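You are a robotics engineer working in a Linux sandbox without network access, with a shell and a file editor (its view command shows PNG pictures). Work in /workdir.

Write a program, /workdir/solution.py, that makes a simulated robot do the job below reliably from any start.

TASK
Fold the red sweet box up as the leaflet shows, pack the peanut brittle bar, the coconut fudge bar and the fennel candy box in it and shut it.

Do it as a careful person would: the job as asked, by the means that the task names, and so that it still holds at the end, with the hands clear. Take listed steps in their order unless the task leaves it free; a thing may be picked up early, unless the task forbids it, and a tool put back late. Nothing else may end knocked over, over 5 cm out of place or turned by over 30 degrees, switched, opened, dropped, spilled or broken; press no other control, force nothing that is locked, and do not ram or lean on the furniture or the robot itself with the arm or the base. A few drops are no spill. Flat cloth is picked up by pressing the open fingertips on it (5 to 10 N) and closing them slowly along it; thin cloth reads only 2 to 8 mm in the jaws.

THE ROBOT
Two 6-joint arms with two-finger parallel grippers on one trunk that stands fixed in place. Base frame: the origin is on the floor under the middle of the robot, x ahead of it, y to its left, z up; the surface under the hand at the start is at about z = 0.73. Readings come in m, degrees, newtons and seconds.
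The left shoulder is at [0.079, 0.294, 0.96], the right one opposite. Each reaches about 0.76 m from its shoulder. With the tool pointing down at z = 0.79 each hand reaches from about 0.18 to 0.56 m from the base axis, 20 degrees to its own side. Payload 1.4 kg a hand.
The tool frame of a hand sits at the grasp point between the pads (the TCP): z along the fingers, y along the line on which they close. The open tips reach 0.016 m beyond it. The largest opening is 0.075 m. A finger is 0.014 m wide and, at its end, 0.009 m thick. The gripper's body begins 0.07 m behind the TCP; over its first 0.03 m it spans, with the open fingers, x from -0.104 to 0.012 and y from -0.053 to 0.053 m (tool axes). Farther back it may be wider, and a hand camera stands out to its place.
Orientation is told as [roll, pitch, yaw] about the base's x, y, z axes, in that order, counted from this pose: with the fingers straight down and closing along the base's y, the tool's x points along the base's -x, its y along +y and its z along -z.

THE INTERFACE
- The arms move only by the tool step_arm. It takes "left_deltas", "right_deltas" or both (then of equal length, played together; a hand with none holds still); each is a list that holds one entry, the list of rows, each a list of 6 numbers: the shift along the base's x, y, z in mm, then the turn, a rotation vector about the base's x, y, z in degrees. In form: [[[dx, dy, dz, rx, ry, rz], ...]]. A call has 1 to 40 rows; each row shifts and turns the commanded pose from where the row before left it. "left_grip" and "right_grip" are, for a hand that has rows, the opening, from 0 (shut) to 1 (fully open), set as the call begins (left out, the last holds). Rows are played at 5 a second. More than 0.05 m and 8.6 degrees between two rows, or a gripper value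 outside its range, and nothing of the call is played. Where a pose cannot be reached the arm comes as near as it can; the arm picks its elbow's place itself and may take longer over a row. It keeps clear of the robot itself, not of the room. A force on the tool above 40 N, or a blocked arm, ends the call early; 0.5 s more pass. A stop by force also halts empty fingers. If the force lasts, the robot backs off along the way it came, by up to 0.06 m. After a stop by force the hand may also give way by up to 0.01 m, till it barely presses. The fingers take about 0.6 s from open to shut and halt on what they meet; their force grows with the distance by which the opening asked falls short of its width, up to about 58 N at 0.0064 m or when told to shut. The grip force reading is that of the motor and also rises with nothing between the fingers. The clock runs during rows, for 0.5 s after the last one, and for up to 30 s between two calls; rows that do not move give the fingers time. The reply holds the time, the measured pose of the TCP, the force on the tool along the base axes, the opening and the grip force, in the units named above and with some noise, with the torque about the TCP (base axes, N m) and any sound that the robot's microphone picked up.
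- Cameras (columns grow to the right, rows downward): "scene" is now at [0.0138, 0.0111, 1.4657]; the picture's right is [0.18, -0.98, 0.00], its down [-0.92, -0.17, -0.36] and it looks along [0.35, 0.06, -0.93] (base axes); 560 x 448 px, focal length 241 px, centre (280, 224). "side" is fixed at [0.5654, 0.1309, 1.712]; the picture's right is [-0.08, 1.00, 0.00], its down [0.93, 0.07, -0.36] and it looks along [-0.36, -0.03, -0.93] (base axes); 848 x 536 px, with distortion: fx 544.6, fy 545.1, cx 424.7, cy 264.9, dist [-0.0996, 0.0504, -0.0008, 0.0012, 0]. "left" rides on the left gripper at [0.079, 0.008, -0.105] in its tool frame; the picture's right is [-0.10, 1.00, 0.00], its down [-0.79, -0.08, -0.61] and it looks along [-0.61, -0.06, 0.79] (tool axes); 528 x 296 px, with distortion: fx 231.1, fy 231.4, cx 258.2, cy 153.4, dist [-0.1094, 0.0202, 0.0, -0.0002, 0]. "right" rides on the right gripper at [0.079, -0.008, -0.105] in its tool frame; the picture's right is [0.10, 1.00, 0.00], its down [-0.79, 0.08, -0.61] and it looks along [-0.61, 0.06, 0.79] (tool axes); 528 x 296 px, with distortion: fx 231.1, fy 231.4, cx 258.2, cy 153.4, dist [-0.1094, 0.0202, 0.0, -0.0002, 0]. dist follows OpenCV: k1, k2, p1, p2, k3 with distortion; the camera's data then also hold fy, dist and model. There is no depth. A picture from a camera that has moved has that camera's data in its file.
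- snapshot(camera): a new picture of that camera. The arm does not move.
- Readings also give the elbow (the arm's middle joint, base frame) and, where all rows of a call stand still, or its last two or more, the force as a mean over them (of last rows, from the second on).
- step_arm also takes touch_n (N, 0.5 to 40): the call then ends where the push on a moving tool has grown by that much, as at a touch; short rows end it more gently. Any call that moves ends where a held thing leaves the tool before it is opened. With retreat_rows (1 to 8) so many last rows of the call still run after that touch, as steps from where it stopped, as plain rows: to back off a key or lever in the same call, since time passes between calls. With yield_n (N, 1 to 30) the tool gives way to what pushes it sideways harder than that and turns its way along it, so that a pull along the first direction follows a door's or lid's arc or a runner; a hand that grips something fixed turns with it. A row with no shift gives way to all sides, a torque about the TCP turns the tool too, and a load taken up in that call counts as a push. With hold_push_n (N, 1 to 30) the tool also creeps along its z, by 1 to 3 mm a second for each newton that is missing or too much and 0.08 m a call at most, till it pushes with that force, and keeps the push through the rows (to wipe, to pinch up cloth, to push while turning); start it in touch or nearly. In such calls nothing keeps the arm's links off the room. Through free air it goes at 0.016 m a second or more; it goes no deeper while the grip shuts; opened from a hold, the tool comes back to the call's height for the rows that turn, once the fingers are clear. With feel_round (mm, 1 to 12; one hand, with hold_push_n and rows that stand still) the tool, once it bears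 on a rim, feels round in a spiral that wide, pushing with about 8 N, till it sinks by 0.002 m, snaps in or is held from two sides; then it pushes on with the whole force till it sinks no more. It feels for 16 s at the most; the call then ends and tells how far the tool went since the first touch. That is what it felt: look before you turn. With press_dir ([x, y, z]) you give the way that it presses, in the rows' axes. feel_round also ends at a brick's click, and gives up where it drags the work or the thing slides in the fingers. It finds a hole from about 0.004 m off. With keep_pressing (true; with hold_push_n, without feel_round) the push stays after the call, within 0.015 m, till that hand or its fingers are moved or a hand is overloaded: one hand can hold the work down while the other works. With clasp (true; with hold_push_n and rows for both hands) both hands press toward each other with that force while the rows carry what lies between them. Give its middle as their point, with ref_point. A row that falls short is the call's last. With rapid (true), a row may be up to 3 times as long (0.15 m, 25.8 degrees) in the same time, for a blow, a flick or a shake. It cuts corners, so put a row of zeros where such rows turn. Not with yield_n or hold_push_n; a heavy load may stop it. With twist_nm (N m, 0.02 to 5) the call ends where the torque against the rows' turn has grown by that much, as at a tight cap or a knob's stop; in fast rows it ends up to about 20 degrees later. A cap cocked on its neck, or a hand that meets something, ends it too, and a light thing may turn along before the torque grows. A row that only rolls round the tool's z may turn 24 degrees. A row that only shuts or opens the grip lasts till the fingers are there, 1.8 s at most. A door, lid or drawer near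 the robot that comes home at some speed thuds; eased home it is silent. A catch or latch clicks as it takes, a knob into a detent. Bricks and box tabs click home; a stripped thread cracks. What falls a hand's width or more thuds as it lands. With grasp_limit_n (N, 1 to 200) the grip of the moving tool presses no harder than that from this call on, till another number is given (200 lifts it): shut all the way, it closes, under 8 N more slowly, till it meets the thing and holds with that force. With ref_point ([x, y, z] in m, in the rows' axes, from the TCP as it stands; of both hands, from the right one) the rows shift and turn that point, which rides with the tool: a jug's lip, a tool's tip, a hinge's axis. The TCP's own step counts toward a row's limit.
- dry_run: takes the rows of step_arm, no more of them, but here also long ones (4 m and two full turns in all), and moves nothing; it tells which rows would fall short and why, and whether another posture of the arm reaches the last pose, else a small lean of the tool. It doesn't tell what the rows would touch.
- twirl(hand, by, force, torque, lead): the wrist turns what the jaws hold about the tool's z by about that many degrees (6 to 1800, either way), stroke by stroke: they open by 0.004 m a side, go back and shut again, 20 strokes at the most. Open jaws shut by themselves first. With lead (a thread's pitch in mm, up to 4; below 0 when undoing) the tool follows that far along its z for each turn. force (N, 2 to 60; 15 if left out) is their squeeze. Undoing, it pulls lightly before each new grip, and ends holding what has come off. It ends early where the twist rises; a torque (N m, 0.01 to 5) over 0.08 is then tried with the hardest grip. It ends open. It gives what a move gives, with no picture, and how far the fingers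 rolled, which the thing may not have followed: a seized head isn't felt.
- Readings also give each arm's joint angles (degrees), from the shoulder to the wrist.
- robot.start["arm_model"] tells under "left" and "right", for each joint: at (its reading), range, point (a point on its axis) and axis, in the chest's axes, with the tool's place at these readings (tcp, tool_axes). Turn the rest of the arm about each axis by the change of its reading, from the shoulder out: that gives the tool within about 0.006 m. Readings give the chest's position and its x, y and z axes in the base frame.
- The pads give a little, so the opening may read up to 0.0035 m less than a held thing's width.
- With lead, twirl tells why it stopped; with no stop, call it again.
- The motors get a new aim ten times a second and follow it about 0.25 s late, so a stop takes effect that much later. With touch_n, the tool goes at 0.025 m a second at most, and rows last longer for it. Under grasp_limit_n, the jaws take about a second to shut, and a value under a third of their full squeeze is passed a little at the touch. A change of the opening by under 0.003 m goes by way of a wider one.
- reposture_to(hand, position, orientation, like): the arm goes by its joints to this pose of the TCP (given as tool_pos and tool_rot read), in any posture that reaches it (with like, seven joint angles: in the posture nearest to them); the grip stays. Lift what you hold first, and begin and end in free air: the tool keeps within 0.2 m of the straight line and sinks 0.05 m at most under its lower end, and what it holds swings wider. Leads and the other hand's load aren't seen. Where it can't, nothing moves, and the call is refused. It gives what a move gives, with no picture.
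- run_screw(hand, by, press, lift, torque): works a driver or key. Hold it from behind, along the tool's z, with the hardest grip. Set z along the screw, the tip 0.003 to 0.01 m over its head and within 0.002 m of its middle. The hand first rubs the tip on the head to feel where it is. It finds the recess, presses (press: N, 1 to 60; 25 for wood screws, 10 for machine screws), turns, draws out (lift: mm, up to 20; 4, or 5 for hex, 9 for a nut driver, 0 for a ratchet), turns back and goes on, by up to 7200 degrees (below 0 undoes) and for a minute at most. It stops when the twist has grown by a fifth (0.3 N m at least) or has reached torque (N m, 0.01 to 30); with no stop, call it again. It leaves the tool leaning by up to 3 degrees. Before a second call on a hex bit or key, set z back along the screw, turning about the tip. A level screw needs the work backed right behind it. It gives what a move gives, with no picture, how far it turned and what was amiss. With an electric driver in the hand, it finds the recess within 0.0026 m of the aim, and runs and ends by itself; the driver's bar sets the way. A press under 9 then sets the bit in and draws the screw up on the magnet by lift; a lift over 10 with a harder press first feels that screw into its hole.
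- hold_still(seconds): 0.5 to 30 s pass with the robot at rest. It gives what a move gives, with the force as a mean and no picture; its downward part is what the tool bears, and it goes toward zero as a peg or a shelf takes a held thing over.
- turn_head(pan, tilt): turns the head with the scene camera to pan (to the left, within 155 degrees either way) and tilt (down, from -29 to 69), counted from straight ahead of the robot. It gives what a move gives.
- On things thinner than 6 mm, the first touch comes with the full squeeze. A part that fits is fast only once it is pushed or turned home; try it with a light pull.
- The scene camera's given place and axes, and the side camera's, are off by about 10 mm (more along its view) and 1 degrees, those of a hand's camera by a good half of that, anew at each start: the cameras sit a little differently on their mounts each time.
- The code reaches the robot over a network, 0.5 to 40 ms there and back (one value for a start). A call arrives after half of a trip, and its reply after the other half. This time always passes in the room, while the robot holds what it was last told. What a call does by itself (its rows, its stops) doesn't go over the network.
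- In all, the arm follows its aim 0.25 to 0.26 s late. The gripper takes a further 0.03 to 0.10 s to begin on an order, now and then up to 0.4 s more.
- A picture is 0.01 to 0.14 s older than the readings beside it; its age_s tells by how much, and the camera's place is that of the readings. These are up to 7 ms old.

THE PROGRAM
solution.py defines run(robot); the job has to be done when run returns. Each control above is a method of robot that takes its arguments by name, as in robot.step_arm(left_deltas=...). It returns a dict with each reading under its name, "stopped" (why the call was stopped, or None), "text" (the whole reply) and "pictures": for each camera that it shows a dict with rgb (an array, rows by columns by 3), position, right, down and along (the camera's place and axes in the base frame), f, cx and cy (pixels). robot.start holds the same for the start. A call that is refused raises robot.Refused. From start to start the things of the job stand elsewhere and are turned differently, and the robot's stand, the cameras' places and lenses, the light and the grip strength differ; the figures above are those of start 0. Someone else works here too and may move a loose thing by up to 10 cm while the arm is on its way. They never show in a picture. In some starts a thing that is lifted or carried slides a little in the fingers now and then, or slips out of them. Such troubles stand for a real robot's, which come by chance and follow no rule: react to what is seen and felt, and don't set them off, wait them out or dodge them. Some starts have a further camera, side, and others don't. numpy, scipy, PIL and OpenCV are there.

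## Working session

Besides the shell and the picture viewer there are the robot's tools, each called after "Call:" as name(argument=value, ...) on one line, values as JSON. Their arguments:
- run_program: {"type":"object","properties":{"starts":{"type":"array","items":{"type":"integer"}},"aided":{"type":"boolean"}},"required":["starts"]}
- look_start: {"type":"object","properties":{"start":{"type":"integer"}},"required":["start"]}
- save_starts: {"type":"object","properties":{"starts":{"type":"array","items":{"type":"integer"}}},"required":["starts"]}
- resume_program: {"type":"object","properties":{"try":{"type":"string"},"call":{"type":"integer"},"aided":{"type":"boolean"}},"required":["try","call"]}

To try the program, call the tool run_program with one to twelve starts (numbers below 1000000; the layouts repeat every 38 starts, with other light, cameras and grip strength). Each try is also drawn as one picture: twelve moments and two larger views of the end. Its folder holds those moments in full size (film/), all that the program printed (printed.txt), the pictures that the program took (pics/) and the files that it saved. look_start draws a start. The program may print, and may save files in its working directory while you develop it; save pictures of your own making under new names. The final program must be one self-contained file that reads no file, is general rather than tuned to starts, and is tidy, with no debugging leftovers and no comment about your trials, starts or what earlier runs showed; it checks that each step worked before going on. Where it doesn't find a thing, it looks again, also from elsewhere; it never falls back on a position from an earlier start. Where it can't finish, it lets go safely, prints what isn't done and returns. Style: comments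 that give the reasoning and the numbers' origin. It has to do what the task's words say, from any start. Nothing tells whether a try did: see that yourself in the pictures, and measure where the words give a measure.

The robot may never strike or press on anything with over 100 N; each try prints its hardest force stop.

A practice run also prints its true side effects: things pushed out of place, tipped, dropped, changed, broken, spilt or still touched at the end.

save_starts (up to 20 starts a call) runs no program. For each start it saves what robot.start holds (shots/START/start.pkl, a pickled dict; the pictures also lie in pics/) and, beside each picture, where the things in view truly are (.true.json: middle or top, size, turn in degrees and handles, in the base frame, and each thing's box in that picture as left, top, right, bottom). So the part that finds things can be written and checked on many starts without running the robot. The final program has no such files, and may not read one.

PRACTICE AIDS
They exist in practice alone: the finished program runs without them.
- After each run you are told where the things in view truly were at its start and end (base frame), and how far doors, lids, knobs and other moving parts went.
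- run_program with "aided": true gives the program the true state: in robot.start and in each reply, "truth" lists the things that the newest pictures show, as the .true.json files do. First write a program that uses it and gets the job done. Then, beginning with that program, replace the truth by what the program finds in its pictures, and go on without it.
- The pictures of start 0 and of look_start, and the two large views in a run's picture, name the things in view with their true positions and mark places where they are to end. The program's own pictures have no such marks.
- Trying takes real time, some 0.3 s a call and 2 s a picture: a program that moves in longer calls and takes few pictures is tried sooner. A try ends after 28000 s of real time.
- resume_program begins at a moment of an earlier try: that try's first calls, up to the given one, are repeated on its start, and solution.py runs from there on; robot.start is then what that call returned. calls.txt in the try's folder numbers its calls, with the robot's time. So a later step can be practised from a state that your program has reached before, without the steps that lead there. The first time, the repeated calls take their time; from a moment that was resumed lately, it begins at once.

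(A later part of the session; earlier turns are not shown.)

```bash
cd /workdir; cat src/60_job.py src/70_place.py; 
```

```text
# ---------------------------------------------------------------------------------------------------- knowing the scene

BOX_SPREAD = np.array([8, 8, .7, .4, .4, 4])        # how far a step may shift and turn the box unawares


class Job:
    def __init__(self, robot):
        self.robot, self.rng = robot, np.random.default_rng(1)
        self.hands = {side: Hand(self, side) for side in (RIGHT, LEFT)}
        self.room, self.tints, self.sweets = Room(), {}, {}
        self.box, self.angles = None, dict.fromkeys(NAMES, 0.)
        self.changed = {}                   # creases worked on since the last look, with the angles that they had
        self.fresh = False                  # whether nothing has been touched since the last look
        self.locked, self.packed = [], []   # sides whose tabs have clicked; sweets that are in the box

    def call(self, control, **arguments):
        try:
            reply = getattr(self.robot, control)(**arguments)
        except self.robot.Refused as refusal:
            raise Trouble(f'{control} was refused: {refusal}')
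        if control not in ('snapshot', 'dry_run'):
            for hand in self.hands.values():
                hand.read(reply)
        return reply

    def wait(self, seconds):
        self.call('hold_still', seconds=seconds)

    def free_hands(self):
        return [hand for hand in self.hands.values() if not hand.holding]

    def let_go(self):
        for hand in self.hands.values():
            if hand.holding:
                hand.retreat()

    def recover(self):
        """Get both hands clear after a trouble. Near each other the arms cut rows short unsaid, so they start afresh."""
        self.fresh = False
        for hand in sorted(self.hands.values(), key=lambda hand: hand.holding):
            for _ in range(2):
                try:
                    if hand.holding or hand.force.any() or (hand.clearances(hand.joints[None], hand.width)[0] < 20).any():
                        hand.retreat()
                    pose = hand.reported
                    self.call('reposture_to', hand=hand.name, position=((pose[:3, 3] + TABLE * Z) / 1000).tolist(),
                              orientation=Rotation.from_matrix((pose @ ry(180))[:3, :3]).as_euler('xyz', True).tolist())
                    hand.reset()
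                    break
                except Trouble as trouble:
                    print('while backing off:', trouble)

    def card_distance(self, points):
        distance = np.full(points.shape[:-1], 60.)
        if self.box is not None:
            local, extent = put(inv(self.box), points), corners(self.angles)
            near = ((local > extent.min(0) - 40) & (local < extent.max(0) + 40)).all(-1)
            distance[near] = np.minimum(card_distance(local[near], self.angles), 60)
        return distance

    def survey(self):
        """Look over the table, calibrate both arms on the flat blank, and map the free table and the sweets."""
        self.box, views = None, []
        for hand in self.hands.values():
            hand.go(grip=OPEN, wait=3)
            views.append(hand.snap())
        for hand in self.hands.values():
            for x, y, tilt in ((370, 220, 25), (290, 190, 0), (225, 300, -8), (250, 410, 12)):
                views += hand.snap_from(hand.upright(vector(x, -hand.side * y, 225), tilt))
            own = [view for view in views if view.side == hand.side]
            hand.mount = fit_mount(hand, own)
            for view in own:
                view.settle(hand)
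        self.box = self.find_blank(views)
        sightings = [sighting for view in views for sighting in self.sight_blank(view)]
        for hand in self.hands.values():
            self.calibrate(sightings)
            hand.other.park()
            for pose in self.spread_lookouts(hand, [view.joints for view, *_ in sightings if view.side == hand.side]):
                for view in hand.snap_from(pose):
                    views.append(view)
                    sightings += self.sight_blank(view)
        self.calibrate(sightings, check=True)
        for view in views:
            view.settle(self.hands[view.side])
        ring = put(self.box, SHEET.points[np.abs(np.min(OUTSIDE, 0) - 20) < 1])
        for side in self.hands:
            self.tints[side] = np.median(np.vstack([look_up(colours(view), project(view.camera, ring[view.sees(ring)]))
                                                    for view in views if view.side == side]), 0)
        for name in SWEETS:
            found = find_sweet(name, views, self.tints)
            self.sweets[name] = found[0][1] if found else None
            if not found or found[0][0] > 8:
                self.spot(name)
        self.room.survey(views, self.tints, [put(self.box, outline) for outline in OUTLINES]
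                         + [put(pose, footprint(name)) for name, pose in self.sweets.items()])
        self.fresh = True

    @staticmethod
    def fit_blank(view, guesses):
        """The flat blank as an arm sees it before calibration, when it may be 40 mm and 6 degrees off."""
        fits = [Fit([view], guess, {}, (40, 40, 25, 5, 5, 8), slack=(0, 0), reaches=(22, 16, 10, 6, 4, 2.5, 2))
                for guess in guesses]
        return [fit for fit in fits if fit.share > .75 and fit.matched > 70]

    def find_blank(self, views):
        reds = on_floor(views, [view.card for view in views])
        for peak in peaks_of(reds, 80, 2):
            around = peak + block((-150, -150, 0), (150, 150, 1), 30)
            for view in sorted(views, key=lambda view: -view.sees(around).sum())[:4]:
                fits = self.fit_blank(view, search_box([view], {}, peak, 130, 180))
                if fits:
                    return lying(*place_of(max(fits, key=lambda fit: fit.matched).box))
        raise Trouble('the flat blank is not to be seen')

    def sight_blank(self, view):
        """The blank's pose in the camera's frame and the weight that it deserves, if the view shows it well."""
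        fits = (self.fit_blank(view, [self.box])
                or self.fit_blank(view, search_box([view], {}, place_of(self.box), 90, 16)[:1]))
        floor = np.diag(np.repeat([.6, .12], 3) ** 2)       # what the arm model leaves unexplained
        return [(view, inv(view.camera) @ fit.box, inv(np.linalg.cholesky(fit.covariance[:6, :6] + floor)))
                for fit in fits]

    def spread_lookouts(self, hand, visited):
        """Lookouts on the blank with the joints as far apart as can be, in the order of a short round."""
        poses, joints, shares = hand.lookouts(put(self.box, EDGE_POINTS[::6]), 270, 420)
        if len(poses) < 20:
            raise Trouble(f'the {hand.name} hand cannot get a look at the blank')
        chosen = []
        for _ in range(8):
            novelty = norm(joints[:, None] - np.vstack([hand.joints, *visited, *joints[chosen]])).min(1)
            chosen.append((novelty * np.minimum(shares, .7) ** 4).argmax())
        last = hand.joints
        while chosen:
            nearest = chosen.pop(np.abs(joints[chosen] - last).max(1).argmin())
            last = joints[nearest]
            yield poses[nearest]

    def calibrate(self, sightings, check=False):
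        """Find the errors of both arms, and the blank's place, that make all sightings of the blank agree."""
        groups = {side: [np.array(column) for column in zip(*[(view.joints, view.lag, seen, weight)
                                                              for view, seen, weight in sightings if view.side == side])]
                  for side in self.hands}

        def misses(state):
            for (side, hand), errors in zip(self.hands.items(), state[:36].reshape(2, 18)):
                if groups[side]:
                    joints, lags, seen, weights = groups[side]
                    blank = hand.true(joints, lags, ERROR_MEAN + ERROR_SPREAD * errors)[0] @ hand.mount @ seen
                    yield dot(weights, difference(blank, lying(*state[36:]))[:, None])

        state = least_squares(lambda state: np.r_[np.vstack([*misses(state)]).ravel(), state[:36]],
                              np.r_[np.zeros(36), place_of(self.box)], loss='soft_l1', f_scale=2, max_nfev=20).x
        agreeing = [(norm(miss) < 6).sum() for miss in misses(state)]
        if check and (len(agreeing) < 2 or min(agreeing) < 6 or sum(agreeing) < .8 * len(sightings)):
            raise Trouble('the sightings of the blank disagree')
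        self.box = lying(*state[36:])
        for hand, errors in zip(self.hands.values(), state[:36].reshape(2, 18)):
            hand.errors = ERROR_MEAN + ERROR_SPREAD * errors
            hand.aim = hand.true(hand.planned, -hand.lead)[0]

    # ---- following the box as it is folded

    def expect(self, angles):
        self.changed = {name: self.angles[name] for name in angles} | self.changed
        self.angles, self.fresh = self.angles | angles, False

    def spreads(self):
        """How far each crease may be from where it is thought to be."""
        fixed = [on_side(name, side) for side in self.locked for name in SIDE_PANELS if name != 'wing']
        return np.array([15 if name in self.changed else 1 if name in fixed else 5 for name in NAMES])

    def best_lookout(self, hand, known):
        """The lookout that tells most about what is least known, and what would then be known (an inverse covariance)."""
        poses, joints, shares = hand.lookouts(put(self.box, corners(self.angles)), 190, 340)
        effort = np.abs(joints - hand.joints).max(1) / 100
        panels, other, options = self.box @ frames(self.angles), hand.other.bulk(), []
        wanted = np.r_[.7, .7, 9, 9, 9, .3, np.full(len(NAMES), 1.5)]
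        for i in np.argsort(effort / 4 - shares)[:30]:
            camera = poses[i] @ hand.mount
            points, across, numbers = visible_edges(camera, panels)
            effects = np.c_[twist_effects(points, across, self.box[:3, 3]), crease_effects(panels, points, across, numbers)]
            effects /= 1 + norm(points - camera[:3, 3])[:, None] / FOCAL
            effects = effects[~look_up(hand.blind | shadow(camera, *other), project(camera, points))]
            then = known + effects.T @ effects
            options.append((np.log1p(np.diag(inv(then)) / wanted ** 2).sum() + effort[i], i, then))
        if not options:
            raise Trouble(f'the {hand.name} hand cannot get a look at the box')
        _, i, known = min(options)
        return poses[i], known

    def look(self):
        """Measure the box's place and folds; with more pictures, and a wider search, until the fit is a good one."""
        if self.fresh:
            return
        hand = min(self.free_hands(), key=lambda hand: norm(put(inv(self.box) @ hand.aim, TIP)))
        hand.clear_way()
        known, views = np.diag(1 / np.r_[BOX_SPREAD, self.spreads()] ** 2), []
        for _ in range(7):
            pose, then = self.best_lookout(hand, known)
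            for view in hand.snap_from(pose):
                views, known = [*views, view], then
                fit = self.track(views) if len(views) > 1 else None
                if fit:
                    self.box, self.angles = lying(*place_of(fit.box)), fit.angles
                    self.changed, self.fresh = {}, True
                    return
        raise Trouble('the box does not look as it should')

    def track(self, views):
        fit = Fit(views, self.box, self.angles, BOX_SPREAD, self.spreads())
        return fit if fit.share > .6 else None

    # ---- finding the sweets

    def look_at(self, place, hands):
        """A picture of a place on the table from close by and from well above."""
        options = []
        for hand in hands:
            poses, joints, shares = hand.lookouts(place + block((-70, -70, 0), (70, 70, 1), 50), 200, 340)
            sights = unit((poses @ hand.mount)[:, :3, 3] - place)
            options += zip(shares + sights[:, 2] - np.abs(joints - hand.joints).max(1) / 400, [hand] * len(poses), poses)
        if not options:
            return []
        _, hand, pose = max(options, key=lambda option: option[0])
        hand.clear_way()
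        return hand.snap_from(pose)

    def spot(self, name):
        """Find a sweet: where it was last seen, else in the box, else all over the table. Any find is looked at closely."""
        places = [self.box[:3, 3], *vector([350, 480, 330, 500, 330, 350, 480], [280, 130, 80, -80, 450, -280, 330], 0)]
        if self.sweets[name] is not None:
            places.insert(0, self.sweets[name][:3, 3])
        for _ in range(12):
            if places:
                place = places.pop(0)
                found = find_sweet(name, self.look_at(place, self.free_hands()), self.tints)
                if found and found[0][0] < 6.5 and norm(found[0][1][:3, 3] - place) < 110:
                    self.sweets[name] = found[0][1]
                    return
                places[:0] = [pose[:3, 3] for _, pose in found[:1]]
        raise Trouble(f'the {name} is not to be seen')
# ---------------------------------------------------------------------------------------------------- moving the box

def pinch(name, angles, spot, turn, point=TIP):
    """The pose that pinches a panel; the spot and the tool's axes are given as on the flat blank."""
    return panel(name, angles) @ at((*spot, CARD / 2), turn, point)


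def front_grip(angle=90):
    """The grip that holds and carries the box: on its front wall, leaning away from the other hand."""
    return pinch('front', {'front': angle}, (50, -103), rx(90) @ tilted(45, 0, 90))


PLACES = vector(*np.mgrid[270:560:15, -280:281:20, -204:25:6]).reshape(-1, 3)
AMPLE = 12                  # degrees of ease beyond which one place for the box is as good as another


def rate(job, places, needs):
    """How well each place of the box (x, y, yaw) suits the poses that the hands need, as their least ease."""
    boxes = lying(*places.T)
    ease = np.minimum(FLOOR.read(job.room.table, put(boxes, OUTLINES[0])).min(-1), 2 * AMPLE) / 2
    ease = np.minimum(ease, job.room.clearance(put(boxes, corners(job.angles))).min(-1) / 3)
    for hand, poses in needs.items():
        for pose in poses:
            left = ease > -8
            world = hand.world(pose, boxes[left])
            ease[left] = np.minimum(ease[left], hand.ease(world))
            if put(pose, TIP)[2] < 5:                       # these fingertips have to stand on the table
                ease[left] = np.minimum(ease[left], FLOOR.read(job.room.table, put(world, TIP)) / 3)
    if len(needs) == 1 and job.angles['front'] > 60:        # some hand has to be able to fetch the box from there
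        left = ease > -8
        ease[left] = np.minimum(ease[left], np.max([hand.ease(hand.world(front_grip(), boxes[left]))
                                                    for hand in job.hands.values()], 0))
    if len(needs) == 2:
        left = ease > -8
        one, other = ([hand.links(hand.inverse(hand.world(pose, boxes[left])))[:, ::2] for pose in poses]
                      for hand, poses in needs.items())
        gap = np.min([norm(a[:, :, None] - b[:, None]).min((1, 2)) for a in one for b in other], 0)
        ease[left] = np.minimum(ease[left], (gap - 160) / 2)
    return ease


def effort(job, places):
    return norm(places[..., :2] - job.box[:2, 3]) / 100 + np.abs(wrap(places[..., 2] - place_of(job.box)[2])) / 30


def best_place(job, choices):
    """Among places and choices of needs, the pair that suits best. The box is not moved for a small gain."""
    places = np.vstack([place_of(job.box), PLACES])
    scores = np.array([rate(job, places, needs) for needs in choices]) - effort(job, places)
    scores[:, 0] += AMPLE * (scores[:, 0] > 5)
    choice, i = np.unravel_index(scores.argmax(), scores.shape)
    return places[i], choices[choice]


def way_to(job, place, count=12):
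    change = place - place_of(job.box)
    return place_of(job.box) + np.outer(ramp(0, 1, count), (*change[:2], wrap(change[2])))


def carry(hand, places, force):
    """Slide the box over the table by the panel in the jaws."""
    boxes = lying(*places.T)
    hand.go(boxes @ inv(hand.job.box) @ hand.aim, force=force, step=18, turn=5)
    hand.job.box, hand.job.fresh = boxes[-1], False


def hold(hand):
    job = hand.job
    if hand.holding:
        return
    job.let_go()
    job.look()
    hand.clear_way()
    pose = front_grip(hand.angles['front'])
    hand.approach(moved(backed(pose, 50), 25 * Z), 34)
    job.fresh, hand.holding = False, True
    hand.move(backed(pose, 30), pose, step=15)
    hand.move(grip=0, wait=3)
    if not .8 < hand.width < 6:
        raise Trouble('the jaws missed the front wall')
    hand.move(front_grip(), force=5)
    job.angles['front'] = 90


def bring(job, place):
    """Carry the box to a place by its front wall, changing hands where one cannot go on."""
    for _ in range(3):
        if effort(job, place) < .15:
            return
        way = np.vstack([place_of(job.box), way_to(job, place)])

        def reach(hand):
            ease = hand.ease(hand.world(front_grip(), lying(*way.T)))
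            return np.cumprod(ease > 2).sum(), hand.holding, ease.min()

        hand = max(job.hands.values(), key=reach)
        count = reach(hand)[0]
        if count < 2:
            raise Trouble('neither hand can carry the box')
        hold(hand)
        carry(hand, way_to(job, way[count - 1]), 5)


def arrange(job, poses, sides=(RIGHT, LEFT), held=False):
    """Put the box where one hand can take these poses, with the other holding it if need be. Returns that hand."""
    hands = [job.hands[side] for side in sides]
    place, needs = best_place(job, [{hand: poses} | ({hand.other: [front_grip()]} if held else {}) for hand in hands])
    hand = next(iter(needs))
    make_way(job, lying(*way_to(job, place).T), needs)
    bring(job, place)
    if held:
        hold(hand.other)
        hand.other.move(force=8)
    else:
        job.let_go()
    job.look()
    hand.clear_way()
    return hand


# ---- The flat blank offers nothing to grip, so a fingertip on the table shoves its edge.

GYRATION = 150              # friction resists the blank's turning as if it all acted this far from its middle


def list_shoves():
    """For pushes square to the blank's straight edges: the fingertip's spot, its direction, and the blank's motions."""
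    outside = np.min(OUTSIDE, 0)
    points, normals = (values[EDGE_IS_CUT][::3] for values in (EDGE_POINTS * (1, 1, 0), EDGE_NORMALS))
    tangents = np.cross(normals, Z)
    good = np.all([SHEET.read(outside, points + 17 * normals) > 14]
                  + [np.abs(SHEET.read(outside, points + along * tangents)) < 2 for along in (-12, 12)], 0)
    for point, normal in zip(points[good], normals[good]):
        for direction in put(rz([-12, 0, 12]), -normal):
            turning = np.cross(point - MIDDLE, direction)[2] / GYRATION ** 2 + 1e-6
            pivot = twist(Z, MIDDLE + np.cross(Z, direction) / turning)
            lever = norm(put(pivot, point))
            for length in (20, 45, 75, 110, 150):           # of the fingertip's way
                yield point + 8 * normal, direction, screw(pivot, np.linspace(0, length, 8) * np.sign(turning) / lever / DEG)


def shove_poses(hand, places, directions):
    """Poses for a fingertip at the places, and their ease. Tilted into its push, a fingertip rides over the card."""
    away = (places - hand.pivots[0]) * (1, 1, 0)
    tilt = np.clip((norm(away).max(-1) - 420) / 4.5, 0, np.where(dot(unit(away[:, 0]), directions) < .2, 30, 6))
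    poses = np.array([hand.upright(places + Z * 5 * sin(tilt)[:, None, None], tilt[:, None], yaw) for yaw in (0, 70, -70)])
    ease = np.minimum(hand.ease(poses[:, :, ::4]), FLOOR.read(hand.job.room.table, places[:, ::4]) / 3).min(-1)
    best = np.minimum(ease, 8).argmax(0), np.arange(len(places))
    return poses[best], ease[best]


def shove(job, goals):
    """One push toward the nearest of the goal places, chosen by looking two pushes ahead."""
    def coordinates(boxes):
        return np.concatenate([put(boxes, MIDDLE)[..., :2], GYRATION * boxes[..., :2, 0]], -1)

    tree = cKDTree(coordinates(lying(*goals.T)))
    spots, directions, motions = map(np.array, zip(*list_shoves()))
    boxes = job.box @ motions
    ways = dot(boxes[..., :3, :3], spots[:, None, None]) + boxes[..., :3, 3]
    directions = directions @ job.box[:3, :3].T
    ways = np.concatenate([ways[:, :1] - 9 * directions[:, None], ways], 1)
    plans = {hand: shove_poses(hand, ways, directions) for hand in job.hands.values()}
    ease = np.max([ease for _, ease in plans.values()], 0)
    room = job.room.clearance(put(boxes[:, ::7], corners({}))).min(-1)
    table = FLOOR.read(job.room.table, put(boxes[:, ::7], MIDDLE))
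    allowed = np.flatnonzero((ease > 4) & (room[:, 1] >= np.minimum(room[:, 0], 30))
                             & (table[:, 1] >= np.minimum(table[:, 0], 70)))
    if not len(allowed):
        raise Trouble('the blank cannot be shoved')
    left = tree.query(coordinates(boxes[allowed, -1]))[0]
    costs = {}
    for i, distance in sorted(zip(allowed, left), key=lambda option: option[1])[:120]:
        next_spots = put(boxes[i, -1], spots)
        near = np.min([norm(next_spots - hand.pivots[0] * (1, 1, 0)) for hand in plans], 0) < 460
        near &= (next_spots[:, 0] > 250) & (FLOOR.read(job.room.table, next_spots) > 20)
        then = tree.query(coordinates(boxes[i, -1] @ motions[near, -1]))[0].min(initial=np.inf)
        costs[i] = min(distance, then + 15) + .3 * distance + .03 * norm(ways[i, -1] - ways[i, 0])
    i = min(costs, key=costs.get)
    hand = max(plans, key=lambda hand: plans[hand][1][i])
    poses = plans[hand][0][i]
    if make_way(job, boxes[i], {}, ways[i]):
        return
    hand.clear_way()
    hand.travel(moved(poses[0], 30 * Z), 0)
    job.fresh = False
    hand.go(moved(poses[0], 2 * Z), step=10)
    hand.go(poses[0], force=1)              # pressed any harder, the fingertip sticks to the table
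    hand.go(poses[1:], step=12)
    job.box = boxes[i, -1]
    hand.go(moved(poses[-1], 35 * Z - 5 * directions[i]), force=0, step=12)


def lay_out(job, poses):
    """The hand that can take these poses at the flat blank; if neither can, None, after a shove toward a better place."""
    choices = [{hand: poses} for hand in job.hands.values()]
    places = np.vstack([place_of(job.box), PLACES])
    scores = np.array([rate(job, places, needs) for needs in choices])
    if scores[:, 0].max() < min(scores.max() - 4, 5):
        return shove(job, places[scores.max(0) > min(scores.max() - 1.5, 10)])
    needs = choices[scores[:, 0].argmax()]
    if not make_way(job, job.box[None], needs):
        hand = next(iter(needs))
        hand.clear_way()
        return hand
```

```bash
cd /workdir; cat src/80_fold.py; 
```

```text
# ---------------------------------------------------------------------------------------------------- folding

# A crease springs back to about 0.6 x (the greatest angle that it has had - 11), a little less after a short hold.
# So whatever has to stand upright by itself is folded to 150 or more and held there.

FINE_FINGER = finger_points(2)
CORNER = np.array([6, 0, 16.])      # the edge of the fingertips that is lowest when the hand leans toward its camera


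def touch(name, angles, spot, turn, width=0):
    """The pose with these axes in which a fingertip over a spot of a panel just touches its outside.

    With open jaws, it is the finger at +y that touches.
    """
    pose = panel(name, angles)
    point = fingertip(width)
    fingers = FINE_FINGER + Y * width / 2 if width else np.vstack([FINE_FINGER, FINE_FINGER * (1, -1, 1)])
    flat = (fingers - point) @ turn[:3, :3].T @ pose[:3, :3] + (*spot, 0)
    over = SHEET.read(OUTSIDE[NAMES.index(name)], flat) <= 0
    return at(put(pose, np.array([*spot, -flat[over, 2].max()])), turn, point)


def fingertip(width):
    return TIP + Y * (width / 2 + 4.5) if width else TIP


def keyed(keys, value):
    """Interpolate in a table whose first column rises."""
    first, *others = np.transpose(keys)
    return [np.interp(value, first, column) for column in others]


class Straddle:
    """Lifts a panel that lies flat. One finger stands against its edge, the other presses on its crease; they squeeze
    the panel between them and tilt it up about the crease. It then stays high enough for a finger to get under it."""

    def __init__(self, edge, out, turn, tilt):
        self.edge, self.out, self.turn, self.tilt = np.array([*edge, 0.]), out, turn, tilt
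        self.sign = np.sign(turn[:3, 1] @ out)              # which finger is the outer one
        self.outer = np.array([5, self.sign * OPEN / 2, 16])

    def leaning(self, angle):
        return screw(twist(np.cross(self.out, Z)), angle) @ self.turn

    def inner(self, width):
        return np.array([5, -self.sign * (width / 2 + 9), 16])

    def poses(self):
        first = at(self.edge + 4 * self.out, self.leaning(-6), self.outer)
        return [first, moved(first, 30 * Z), at(self.edge - 68 * self.out, self.leaning(self.tilt), self.inner(55))]

    def play(self, hand):
        first, out = self.poses()[0], self.out
        hand.approach(moved(first, 30 * Z), OPEN)
        hand.job.fresh = False
        hand.move(moved(first, np.outer([8, 2], Z)), step=6)
        hand.move(first, force=.5, point=self.outer)
        hand.move(moved(first, -5 * out), force=-.5 * (Z + out), point=self.outer, step=3)
        hand.move(at(self.edge - out, self.leaning(-2.5), self.outer), force=14, point=(5, -10 * self.sign, 16))
        hand.move(grip=0, squeeze=9, wait=5)
        if hand.width < 55:                                 # the outer finger slid over the edge
            hand.move(backed(hand.there(), 8), force=0, grip=OPEN, step=8)
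            hand.move(backed(hand.there(), 40), step=20)
            return False
        inner = self.inner(hand.width)
        foot = put(hand.here(), inner) * (1, 1, 0) + CARD * Z
        hand.move(at(foot, self.leaning(-2.5), inner), force=18, point=inner, grip=0, squeeze=17)
        tilts = np.r_[0, np.linspace(4, self.tilt, 8)]
        hand.move(at(foot + np.outer(tilts, out) / 10, self.leaning(tilts), inner))
        lifted = hand.width > 48
        if lifted:
            hand.job.wait(2)
        foot += 8 * out
        hand.move(at(foot + 6 * Z, self.leaning(self.tilt), inner), force=0, grip=OPEN, step=8)
        hand.move(at(foot + np.outer([8, 8, 50], Z), self.leaning([self.tilt - 15, 10, 0]), inner))
        return lifted


def scoop_poses(grip, angle, length, reach):
    """The way into the pinch grip(angle, reach) of a panel at this angle, the lower finger passing under its edge."""
    aim = max(angle, 45)
    pose = grip(aim, reach + 4)
    below = -pose[:3, 1] * np.sign(pose[2, 1])
    first = moved(pose, below * max(length * sin(aim - angle) - 18, 0))
    return [backed(first, 45), first, pose, grip(aim, reach)]


def scoop(hand, poses):
    hand.approach(poses[0], 50)
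    hand.job.fresh = False
    hand.move(poses[1], step=12)
    hand.move(*poses[2:], grip=18, step=4)
    shut_jaws(hand)


def shut_jaws(hand):
    hand.move(grip=0, wait=3)
    if not .8 < hand.width < 6:
        raise Trouble('the jaws missed the card')


def bend(hand, pose_at, start, end, force):
    """Follow pose_at from one set of angles to another."""
    count = 1 + int(np.abs(np.subtract(end, start)).max() / 5)
    hand.move(*[pose_at(*np.atleast_1d(angles)) for angles in ramp(start, end, count)], force=force, turn=6, step=12)


def release(hand, width, distance):
    hand.move(grip=width, wait=2)
    hand.move(backed(hand.there(), distance))


def overfold(hand, grip, start):
    """Fold a long wall over and bring it back upright. The table bears the push, so the box needs no holding."""
    bend(hand, lambda angle: grip(angle), start, 90, 5)
    reach = put(hand.here(), TIP)[2] - CARD / 2             # how deep the jaws really hold
    if hand.other.holding:
        hand.other.retreat()                                # the lid is about to swing over that hand
        hand.other.park()
    place, _ = best_place(hand.job, [{hand: [grip(angle) for angle in (90, 120, 156)]}])
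    carry(hand, way_to(hand.job, place, 1 + int(4 * effort(hand.job, place))), 5)
    bend(hand, lambda angle: grip(angle, reach), 90, 156, 5)
    hand.job.wait(12)
    bend(hand, lambda angle: grip(angle, reach), 156, 88, 0)
    release(hand, 24, 50)


# ---- leaflet step 2: the front and back walls

def front_pinch(angle, reach=44):
    return pinch('front', {'front': angle}, (-35, -59 - reach), rx(90) @ tilted(15, 0, 90))


def back_pinch(angle, reach=39):
    """The back wall is taken by its ear, which is bent a little to keep the hand off the table."""
    angles = {'back': angle, 'back ear': np.interp(angle, (110, 150), (0, -12))}
    return pinch('back ear', angles, (127, 59 + reach), rx(-90) @ tilted(22, 0, -90))


def fold_front(job):
    angle = job.angles['front']
    lift = Straddle((job.rng.uniform(18, 26), -59 - 65 * cos(angle)), -Y, rz(5) @ tilted(15, 0, 90), 48)
    way_in = scoop_poses(front_pinch, max(angle, 18), 67, 44)
    poses = way_in + [front_pinch(90)]
    hand = lay_out(job, poses + (lift.poses() if angle < 18 else [])) if angle < 60 else arrange(job, poses)
    if hand and angle < 18:
        if lift.play(hand):
            hand.expect({'front': 24})
    elif hand:
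        scoop(hand, scoop_poses(front_pinch, job.angles['front'], 67, 44))
        hand.expect({'front': 87})
        overfold(hand, front_pinch, max(angle, 45))


def fold_back(job):
    def lift(angle):
        """The back wall's only free edge is that of its ear, in the notch beside the lid's wing."""
        return Straddle((117, 59 + 61 * cos(angle)), Y, rz(-10.7) @ tilted(10, 0, 90), 48)

    angle = job.angles['back']
    poses = scoop_poses(back_pinch, max(angle, 18), 57, 39) + [back_pinch(90)] + (lift(angle).poses() if angle < 18 else [])
    hand = arrange(job, poses, held=angle < 60)
    angle = job.angles['back']
    if angle < 18:
        if lift(angle).play(hand):
            hand.expect({'back': angle + 8 if angle > 10 else 16})
    else:
        scoop(hand, scoop_poses(back_pinch, angle, 57, 39))
        hand.expect({'back': 87, 'lid': 0})
        overfold(hand, back_pinch, max(angle, 45))


# ---- step 3: the ears

# The hand's lean, pitch and yaw at each angle of the ear: it keeps clear of the other panels.
EAR_KEYS = {'back': [(-15, 50, 0, 15), (10, 50, 0, 15), (35, 50, 20, 15), (60, 50, 30, 15), (85, 40, 38, 15),
                     (110, 24, 38, 15), (130, 20, 38, 12), (175, 20, 38, 4)],
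            'front': [(-15, 30, 0, -55), (10, 30, 0, -55), (60, 12, 3, -55), (110, 20, 10, -55), (175, 20, 0, -55)]}


def fold_ear(job, side, wall):
    """A fingertip sweeps the ear round. It pushes low and far out, or the wall would lean instead."""
    name, end = wall + ' ear', 1 if wall == 'back' else -1

    def pose_at(angle):
        return touch(name, {wall: job.angles[wall], name: angle}, (137, 75 * end), tilted(*keyed(EAR_KEYS[wall], angle)))

    poses = [moved(pose_at(-15), (45, 0, 35)), moved(pose_at(70), (60, 0, 30))]
    hand = arrange(job, poses + [pose_at(angle) for angle in (-15, 10, 35, 60, 85, 110, 152)], [side], held=True)
    start = min(hand.angles[name] - 15, 60)
    hand.approach(moved(pose_at(start), (45, 0, 35)), 0)
    hand.expect({name: 92})
    hand.move(pose_at(start), step=15)
    for angle in ramp(start, 152, 5):
        poses = [pose_at(part) for part in ramp(angle - (152 - start) / 5, angle, 3)]
        hand.move(*poses, force=-1.6 * vector(sin(angle), end * cos(angle), 0))
    job.wait(4)
    hand.move(*[pose_at(angle) for angle in ramp(152, 110, 4)], force=0)
    hand.move(pose_at(85), moved(pose_at(70), [(0, 0, 0), (20, 0, 5), (60, 0, 30)]))


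def straighten_back(job, side):
    """Pull the back wall upright by its folded ear: leaning, it lifts the ear into the way of the side wall."""
    def pose_at(wall, ear):
        return at(put(panel('back ear', {'back': wall, 'back ear': ear}), vector(130, 101, CARD / 2)), tilted(0, 40))

    hand = arrange(job, [pose_at(80, 90), pose_at(93, 88)], [side], held=True)
    start = hand.angles['back'], hand.angles['back ear']
    hand.approach(moved(pose_at(*start), 35 * Z), 24)
    hand.expect({'back': 87, 'back ear': 88})
    hand.move(pose_at(*start), step=12)
    hand.move(grip=0, squeeze=15, wait=4)
    bend(hand, pose_at, start, (93, 88), 3)
    hand.move(pose_at(88, 88), force=0)
    hand.move(grip=24, wait=2)
    hand.move(moved(hand.there(), (0, -10, 40)))


# ---- steps 4 and 5: the double side walls

def side_angles(outer, top, inner):
    return {'outer': outer, 'top': top, 'inner': inner}


def side_pinch(total, reach=40, outer=0):
    rest = (total - outer) / 2
    return pinch('inner', side_angles(outer, rest, rest), (165.1 + reach, 0), tilted(90, 30))


def top_pinch(outer, top, depth=160):
    """So deep a pinch that the jaws hold the narrow top strip, and its outer crease bends."""
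    return pinch('top', side_angles(outer, top, 0), (depth, -8), tilted(90, 22), CORNER)


def crease_side(job, side):
    """Raise the outer wall, and fold the top crease: it is stiffer than the inner one and would stay flat in the roll."""
    def lift(total):
        return Straddle((165 + 63.4 * cos(total), job.rng.uniform(-20, -10)), X, rz(-5) @ tilted(0, 25), 44)

    def measure():
        return [job.angles[on_side(name, side)] for name in ('outer', 'top', 'inner')]

    poses = scoop_poses(side_pinch, 15, 66, 40) + [side_pinch(104, outer=92), top_pinch(50, 0), top_pinch(10, 95)]
    hand = arrange(job, poses + lift(0).poses(), [side], held=True)
    outer, total = measure()[0], sum(measure())
    if total < 13:
        if lift(total).play(hand):
            hand.expect({'inner': 25})
        return
    scoop(hand, scoop_poses(lambda angle, reach: side_pinch(angle, reach, outer), total, 66, 40))
    hand.expect(side_angles(50, 40, 11))

    def pose_at(outer, total):
        return side_pinch(total, outer=outer)

    bend(hand, pose_at, (outer, max(total, 45)), (92, 104), -X)
    job.wait(3)
    bend(hand, pose_at, (92, 104), (50, 70), 0)
    hand.move(grip=30, wait=2)
    hand.move(top_pinch(47, 14, 200), top_pinch(47, 10, 175), top_pinch(47, 8), step=10)
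    hand.move(top_pinch(47, 3), grip=10)
    shut_jaws(hand)
    last = 47, 3
    for angles, push, seconds in (((35, 35), 4, 0), ((10, 95), 6, 6), ((60, 45), 0, 0), ((91, 15), -2, 6), ((55, 50), 0, 0)):
        bend(hand, top_pinch, last, angles, push * vector(sin(angles[0]), 0, -cos(angles[0])))
        last = angles
        if seconds:
            job.wait(seconds)
    hand.move(grip=34, wait=2)
    hand.move(moved(backed(hand.there(), 80), [(-8, 0, 0), (70, 0, 10)]))


def cage(outer, top, inner):
    """The pose and opening with one fingertip on the outer wall and one on the inner wall, over the top."""
    angles = side_angles(outer, top, inner)
    low = put(panel('outer', angles), vector(122.3, -8, 0))
    highs = put(panel('inner', angles), vector(165.1 + np.arange(15, 40), -8, 0))
    high = highs[np.abs(norm(highs - low) - 72).argmin()]
    width = min(norm(high - low), 72)
    lean = min(atan2(high[2] - low[2], low[0] - high[0]), 70)
    return at(high, tilted(lean, 25), CORNER + Y * width / 2), width


def astride(height, width=9):
    """The jaws upright astride the double wall, the outer pad on its outside."""
    return at((94.8, -8, height), tilted(0, 25), CORNER - Y * width / 2)


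def roll_side(job, side):
    """The jaws roll the inner wall over the ears, squeeze the two walls together and press the tabs into their slots."""
    poses = [cage(50, 43, 13)[0], cage(90, 43, 13)[0], cage(91, 77, 62)[0], astride(22)]
    hand = arrange(job, poses + [backed(poses[0], 57)], [side], held=True)
    outer, top, inner = (hand.angles[name] for name in ('outer', 'top', 'inner'))
    start = backed(cage(outer, top + 3, inner + 2)[0], 12)
    hand.approach(backed(start, 45), 72)
    hand.expect(side_angles(90, 83, 97))
    hand.move(start, step=15)
    for part, push in zip(np.split(ramp(outer, 90, 8), 2), (3, 6)):
        poses, widths = zip(*[cage(angle, top + 3, inner + 2) for angle in part])
        hand.move(*poses, force=-push * X, point=CORNER - Y * 36, step=8, turn=4)
    for total, angle, push in ((170, 62, 6), (190, 70, 5), (210, 74, 4), (230, 77, 3)):
        if total > 90 + top + inner or total == 230:
            pose, width = cage(91, angle, total - 91 - angle)
            hand.move(pose, grip=width, force=vector(-push, 0, -2), point=CORNER - Y * width / 2, step=6, turn=4)
    # The tabs drag on the floor for the last degrees, which takes the full squeeze, low down.
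    hand.move(astride(22, 34), grip=34, force=vector(-2, 0, -4), step=4, wait=2)
    hand.move(astride(22, 22), grip=22, force=-2 * X, wait=2)
    heard = hand.move(astride(22), grip=0, force=0, wait=5).get('heard', '')
    if hand.width < 12:
        # A hard squeeze holds the inner wall up by friction; under a light one it can be pushed down.
        heard += hand.move(grip=0, squeeze=14, wait=4).get('heard', '')
        for height, push in ((22, 12), (21, 18), (19, 22)):
            if 'click' not in heard:
                heard += hand.move(astride(height), force=push, step=2, wait=2).get('heard', '')
    hand.move(force=0)
    hand.move(grip=30, wait=3)
    hand.move(backed(hand.there(), 75), step=15)


def fold_side(job, side):
    angles = job.hands[side].angles
    ears = [wall for wall in ('back', 'front') if angles[wall + ' ear'] < 70]
    if ears:
        fold_ear(job, side, ears[0])
    elif angles['outer'] < 30 or angles['top'] + angles['inner'] < 35:
        crease_side(job, side)
    elif angles['back'] < 84 and job.rng.random() < .7:
        straighten_back(job, side)
    else:
        roll_side(job, side)


def side_locked(job, side):
    """A side wall that is not locked springs open, so one that stands rolled up with the hands clear is locked."""
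    angles = job.hands[side].angles
    if angles['outer'] > 85 and angles['outer'] + angles['top'] + angles['inner'] > 262 and side not in job.locked:
        job.locked.append(side)
    return side in job.locked


# ---- steps 6 and 7: wings, flap and lid

def fold_wing(job, side):
    """One finger sweeps the wing round from behind; the jaws then squeeze it flat on the lid."""
    def turn():
        return rx(job.angles['back'] - 90) @ tilted(62, 0, 90)

    def pose_at(angle):
        # At first the push bends the lid forward with the wing.
        angles = {'back': job.angles['back'] + 4 * max(cos(angle), 0), 'lid': 8 * cos(max(angle, 0)), 'wing': angle}
        return touch('wing', angles, (128, 181), turn(), 55)

    def squeezing():
        return at(put(panel('lid', {'back': job.angles['back']}), vector(42, 181, 5)), turn())

    poses = [moved(backed(pose_at(-30), 40), 30 * X), pose_at(-30), pose_at(50), pose_at(135), squeezing()]
    hand = arrange(job, poses, [side], held=True)
    start = min(hand.angles['wing'] - 30, 20)
    hand.approach(moved(backed(pose_at(start), 40), 30 * X), 55)
    hand.expect({'wing': 100})
    hand.move(pose_at(start), step=15)
    push = 4
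    for end in (20, 50, 90, 135):
        direction = -vector(sin(end), cos(end), 0)
        hand.move(*map(pose_at, ramp(start, end, 4)), force=push * direction, point=fingertip(55), step=12)
        start, push = end, hand.insist(fingertip(55), direction)
    hand.move(squeezing(), force=0, grip=0, wait=4)
    job.wait(4)
    hand.move(grip=60, wait=2)
    hand.move(moved(hand.there(), (75, -10, 0)), step=15)
    hand.move(backed(hand.there(), 40))


def fold_flap(job):
    def pose_at(lid, flap):
        return pinch('flap', {'back': job.angles['back'], 'lid': lid, 'flap': flap}, (0, 271.5), rx(-90) @ tilted(35, 0, 90))

    hand = arrange(job, [moved(backed(pose_at(0, 0), 40), 25 * Z), pose_at(0, 0), pose_at(-6, 88)] + shutting_poses())
    start = job.angles['lid'], job.angles['flap']
    hand.approach(moved(backed(pose_at(*start), 40), 25 * Z), 40)
    hand.expect({'flap': 47, 'lid': 0})
    hand.move(backed(pose_at(*start), 30), pose_at(*start), step=15)
    shut_jaws(hand)
    hand.move(force=6)
    bend(hand, pose_at, start, (-6, 88), 6)
    job.wait(3)
    bend(hand, pose_at, (-6, 88), (0, 48), 0)
    release(hand, 34, 55)


def on_flap(back, lid, flap, reach):
    return put(panel('flap', {'back': back, 'lid': lid, 'flap': flap}), vector(0, 238.5 + reach, 0))


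def roof(lid, reach, pitch):
    """The pose and opening with the fingertips on the roof that the lid makes with the flap, folded to 114."""
    front, across, top = on_flap(90, lid, 114, reach), vector(0, cos(pitch), sin(pitch)), panel('lid', {'back': 90, 'lid': lid})
    width = (top[:3, 3] - front) @ top[:3, 2] / (across @ top[:3, 2])
    return at(front + across * width / 2, rx(pitch) @ tilted(35, 0, 90), CORNER), width


def shutting_poses():
    first = at(on_flap(90, 0, 47, 33), tilted(35, 0, 90), CORNER + 27 * Y)
    return [moved(first, 50 * Z), first, roof(36, 42, 0)[0], roof(66, 39, 14)[0], pressing_pose(10)]


def pressing_pose(y):
    return at((0, y, 68), tilted(35, 0, 90), CORNER - Y * OPEN / 2)


def tuck_lid(job):
    """One finger bends the flap under the lid, and the two keep it so while they lower the lid. So the flap's tip
    comes down inside the front wall; then the rear finger presses the lid home."""
    hand = arrange(job, shutting_poses())
    back, lid, flap = (job.angles[name] for name in ('back', 'lid', 'flap'))

    def pose_at(more, flap, width, reach=33):
        return at(on_flap(back, lid + more, flap, reach), tilted(35, 0, 90), CORNER + Y * width / 2)

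    hand.approach(moved(pose_at(0, flap, 54), (0, -1, 53)), 54)
    hand.expect({'lid': 90, 'flap': 88})
    hand.move(moved(pose_at(0, flap, 54), (0, 4, 8)), step=15)
    hand.move(pose_at(2, max(flap, 65), 54), pose_at(6, 92, 54), force=5, point=CORNER + 27 * Y, step=10)
    hand.move(pose_at(8, 97, 40, 38), grip=40, wait=1)
    pose, width = roof(lid + 12, 42, 0)
    hand.move(pose, force=vector(0, 2.5, -6), point=CORNER, step=6, wait=3)
    for angle, reach, pitch in ((25, 42, 0), (36, 42, 0), (46, 42, 5), (56, 41, 10), (66, 39, 14)):
        if angle > lid + 16:
            pose, width = roof(angle, reach, pitch)
            hand.move(pose, grip=width, force=vector(0, 1.5, -6), point=CORNER, step=8)
    for _ in range(5):
        short = put(hand.here(), CORNER + Y * width / 2)[2] - 72       # lower, the flap is well inside the front wall
        if short < 2:
            break
        hand.move(moved(hand.there(), -min(short + 2, 8) * Z), step=4)
    rear, open_rear = CORNER - Y * hand.width / 2, CORNER - Y * OPEN / 2
    spot = put(hand.here(), rear)
    hand.move(at(spot, rx(4) @ tilted(35, 0, 90), rear), force=4, point=open_rear, step=4)
    hand.move(at(spot, tilted(35, 0, 90), open_rear), grip=OPEN, step=4)
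    press_home(hand, spot[1] - 6)


def press_home(hand, y):
    hand.move(pressing_pose(y), force=7, point=CORNER - Y * OPEN / 2, step=5)
    hand.insist(CORNER - Y * OPEN / 2, -Z, 12)
    hand.job.wait(8)
    hand.move(force=0)
    hand.move(moved(hand.there(), (0, -5, 70)), step=15)


def shut_lid(job):
    if job.angles['lid'] < 62:
        return tuck_lid(job)
    hand = arrange(job, [pressing_pose(-10), moved(pressing_pose(-10), 60 * Z)])
    hand.approach(moved(pressing_pose(-10), 60 * Z), OPEN)
    hand.expect({'lid': 90, 'flap': 88})
    press_home(hand, -10)
```

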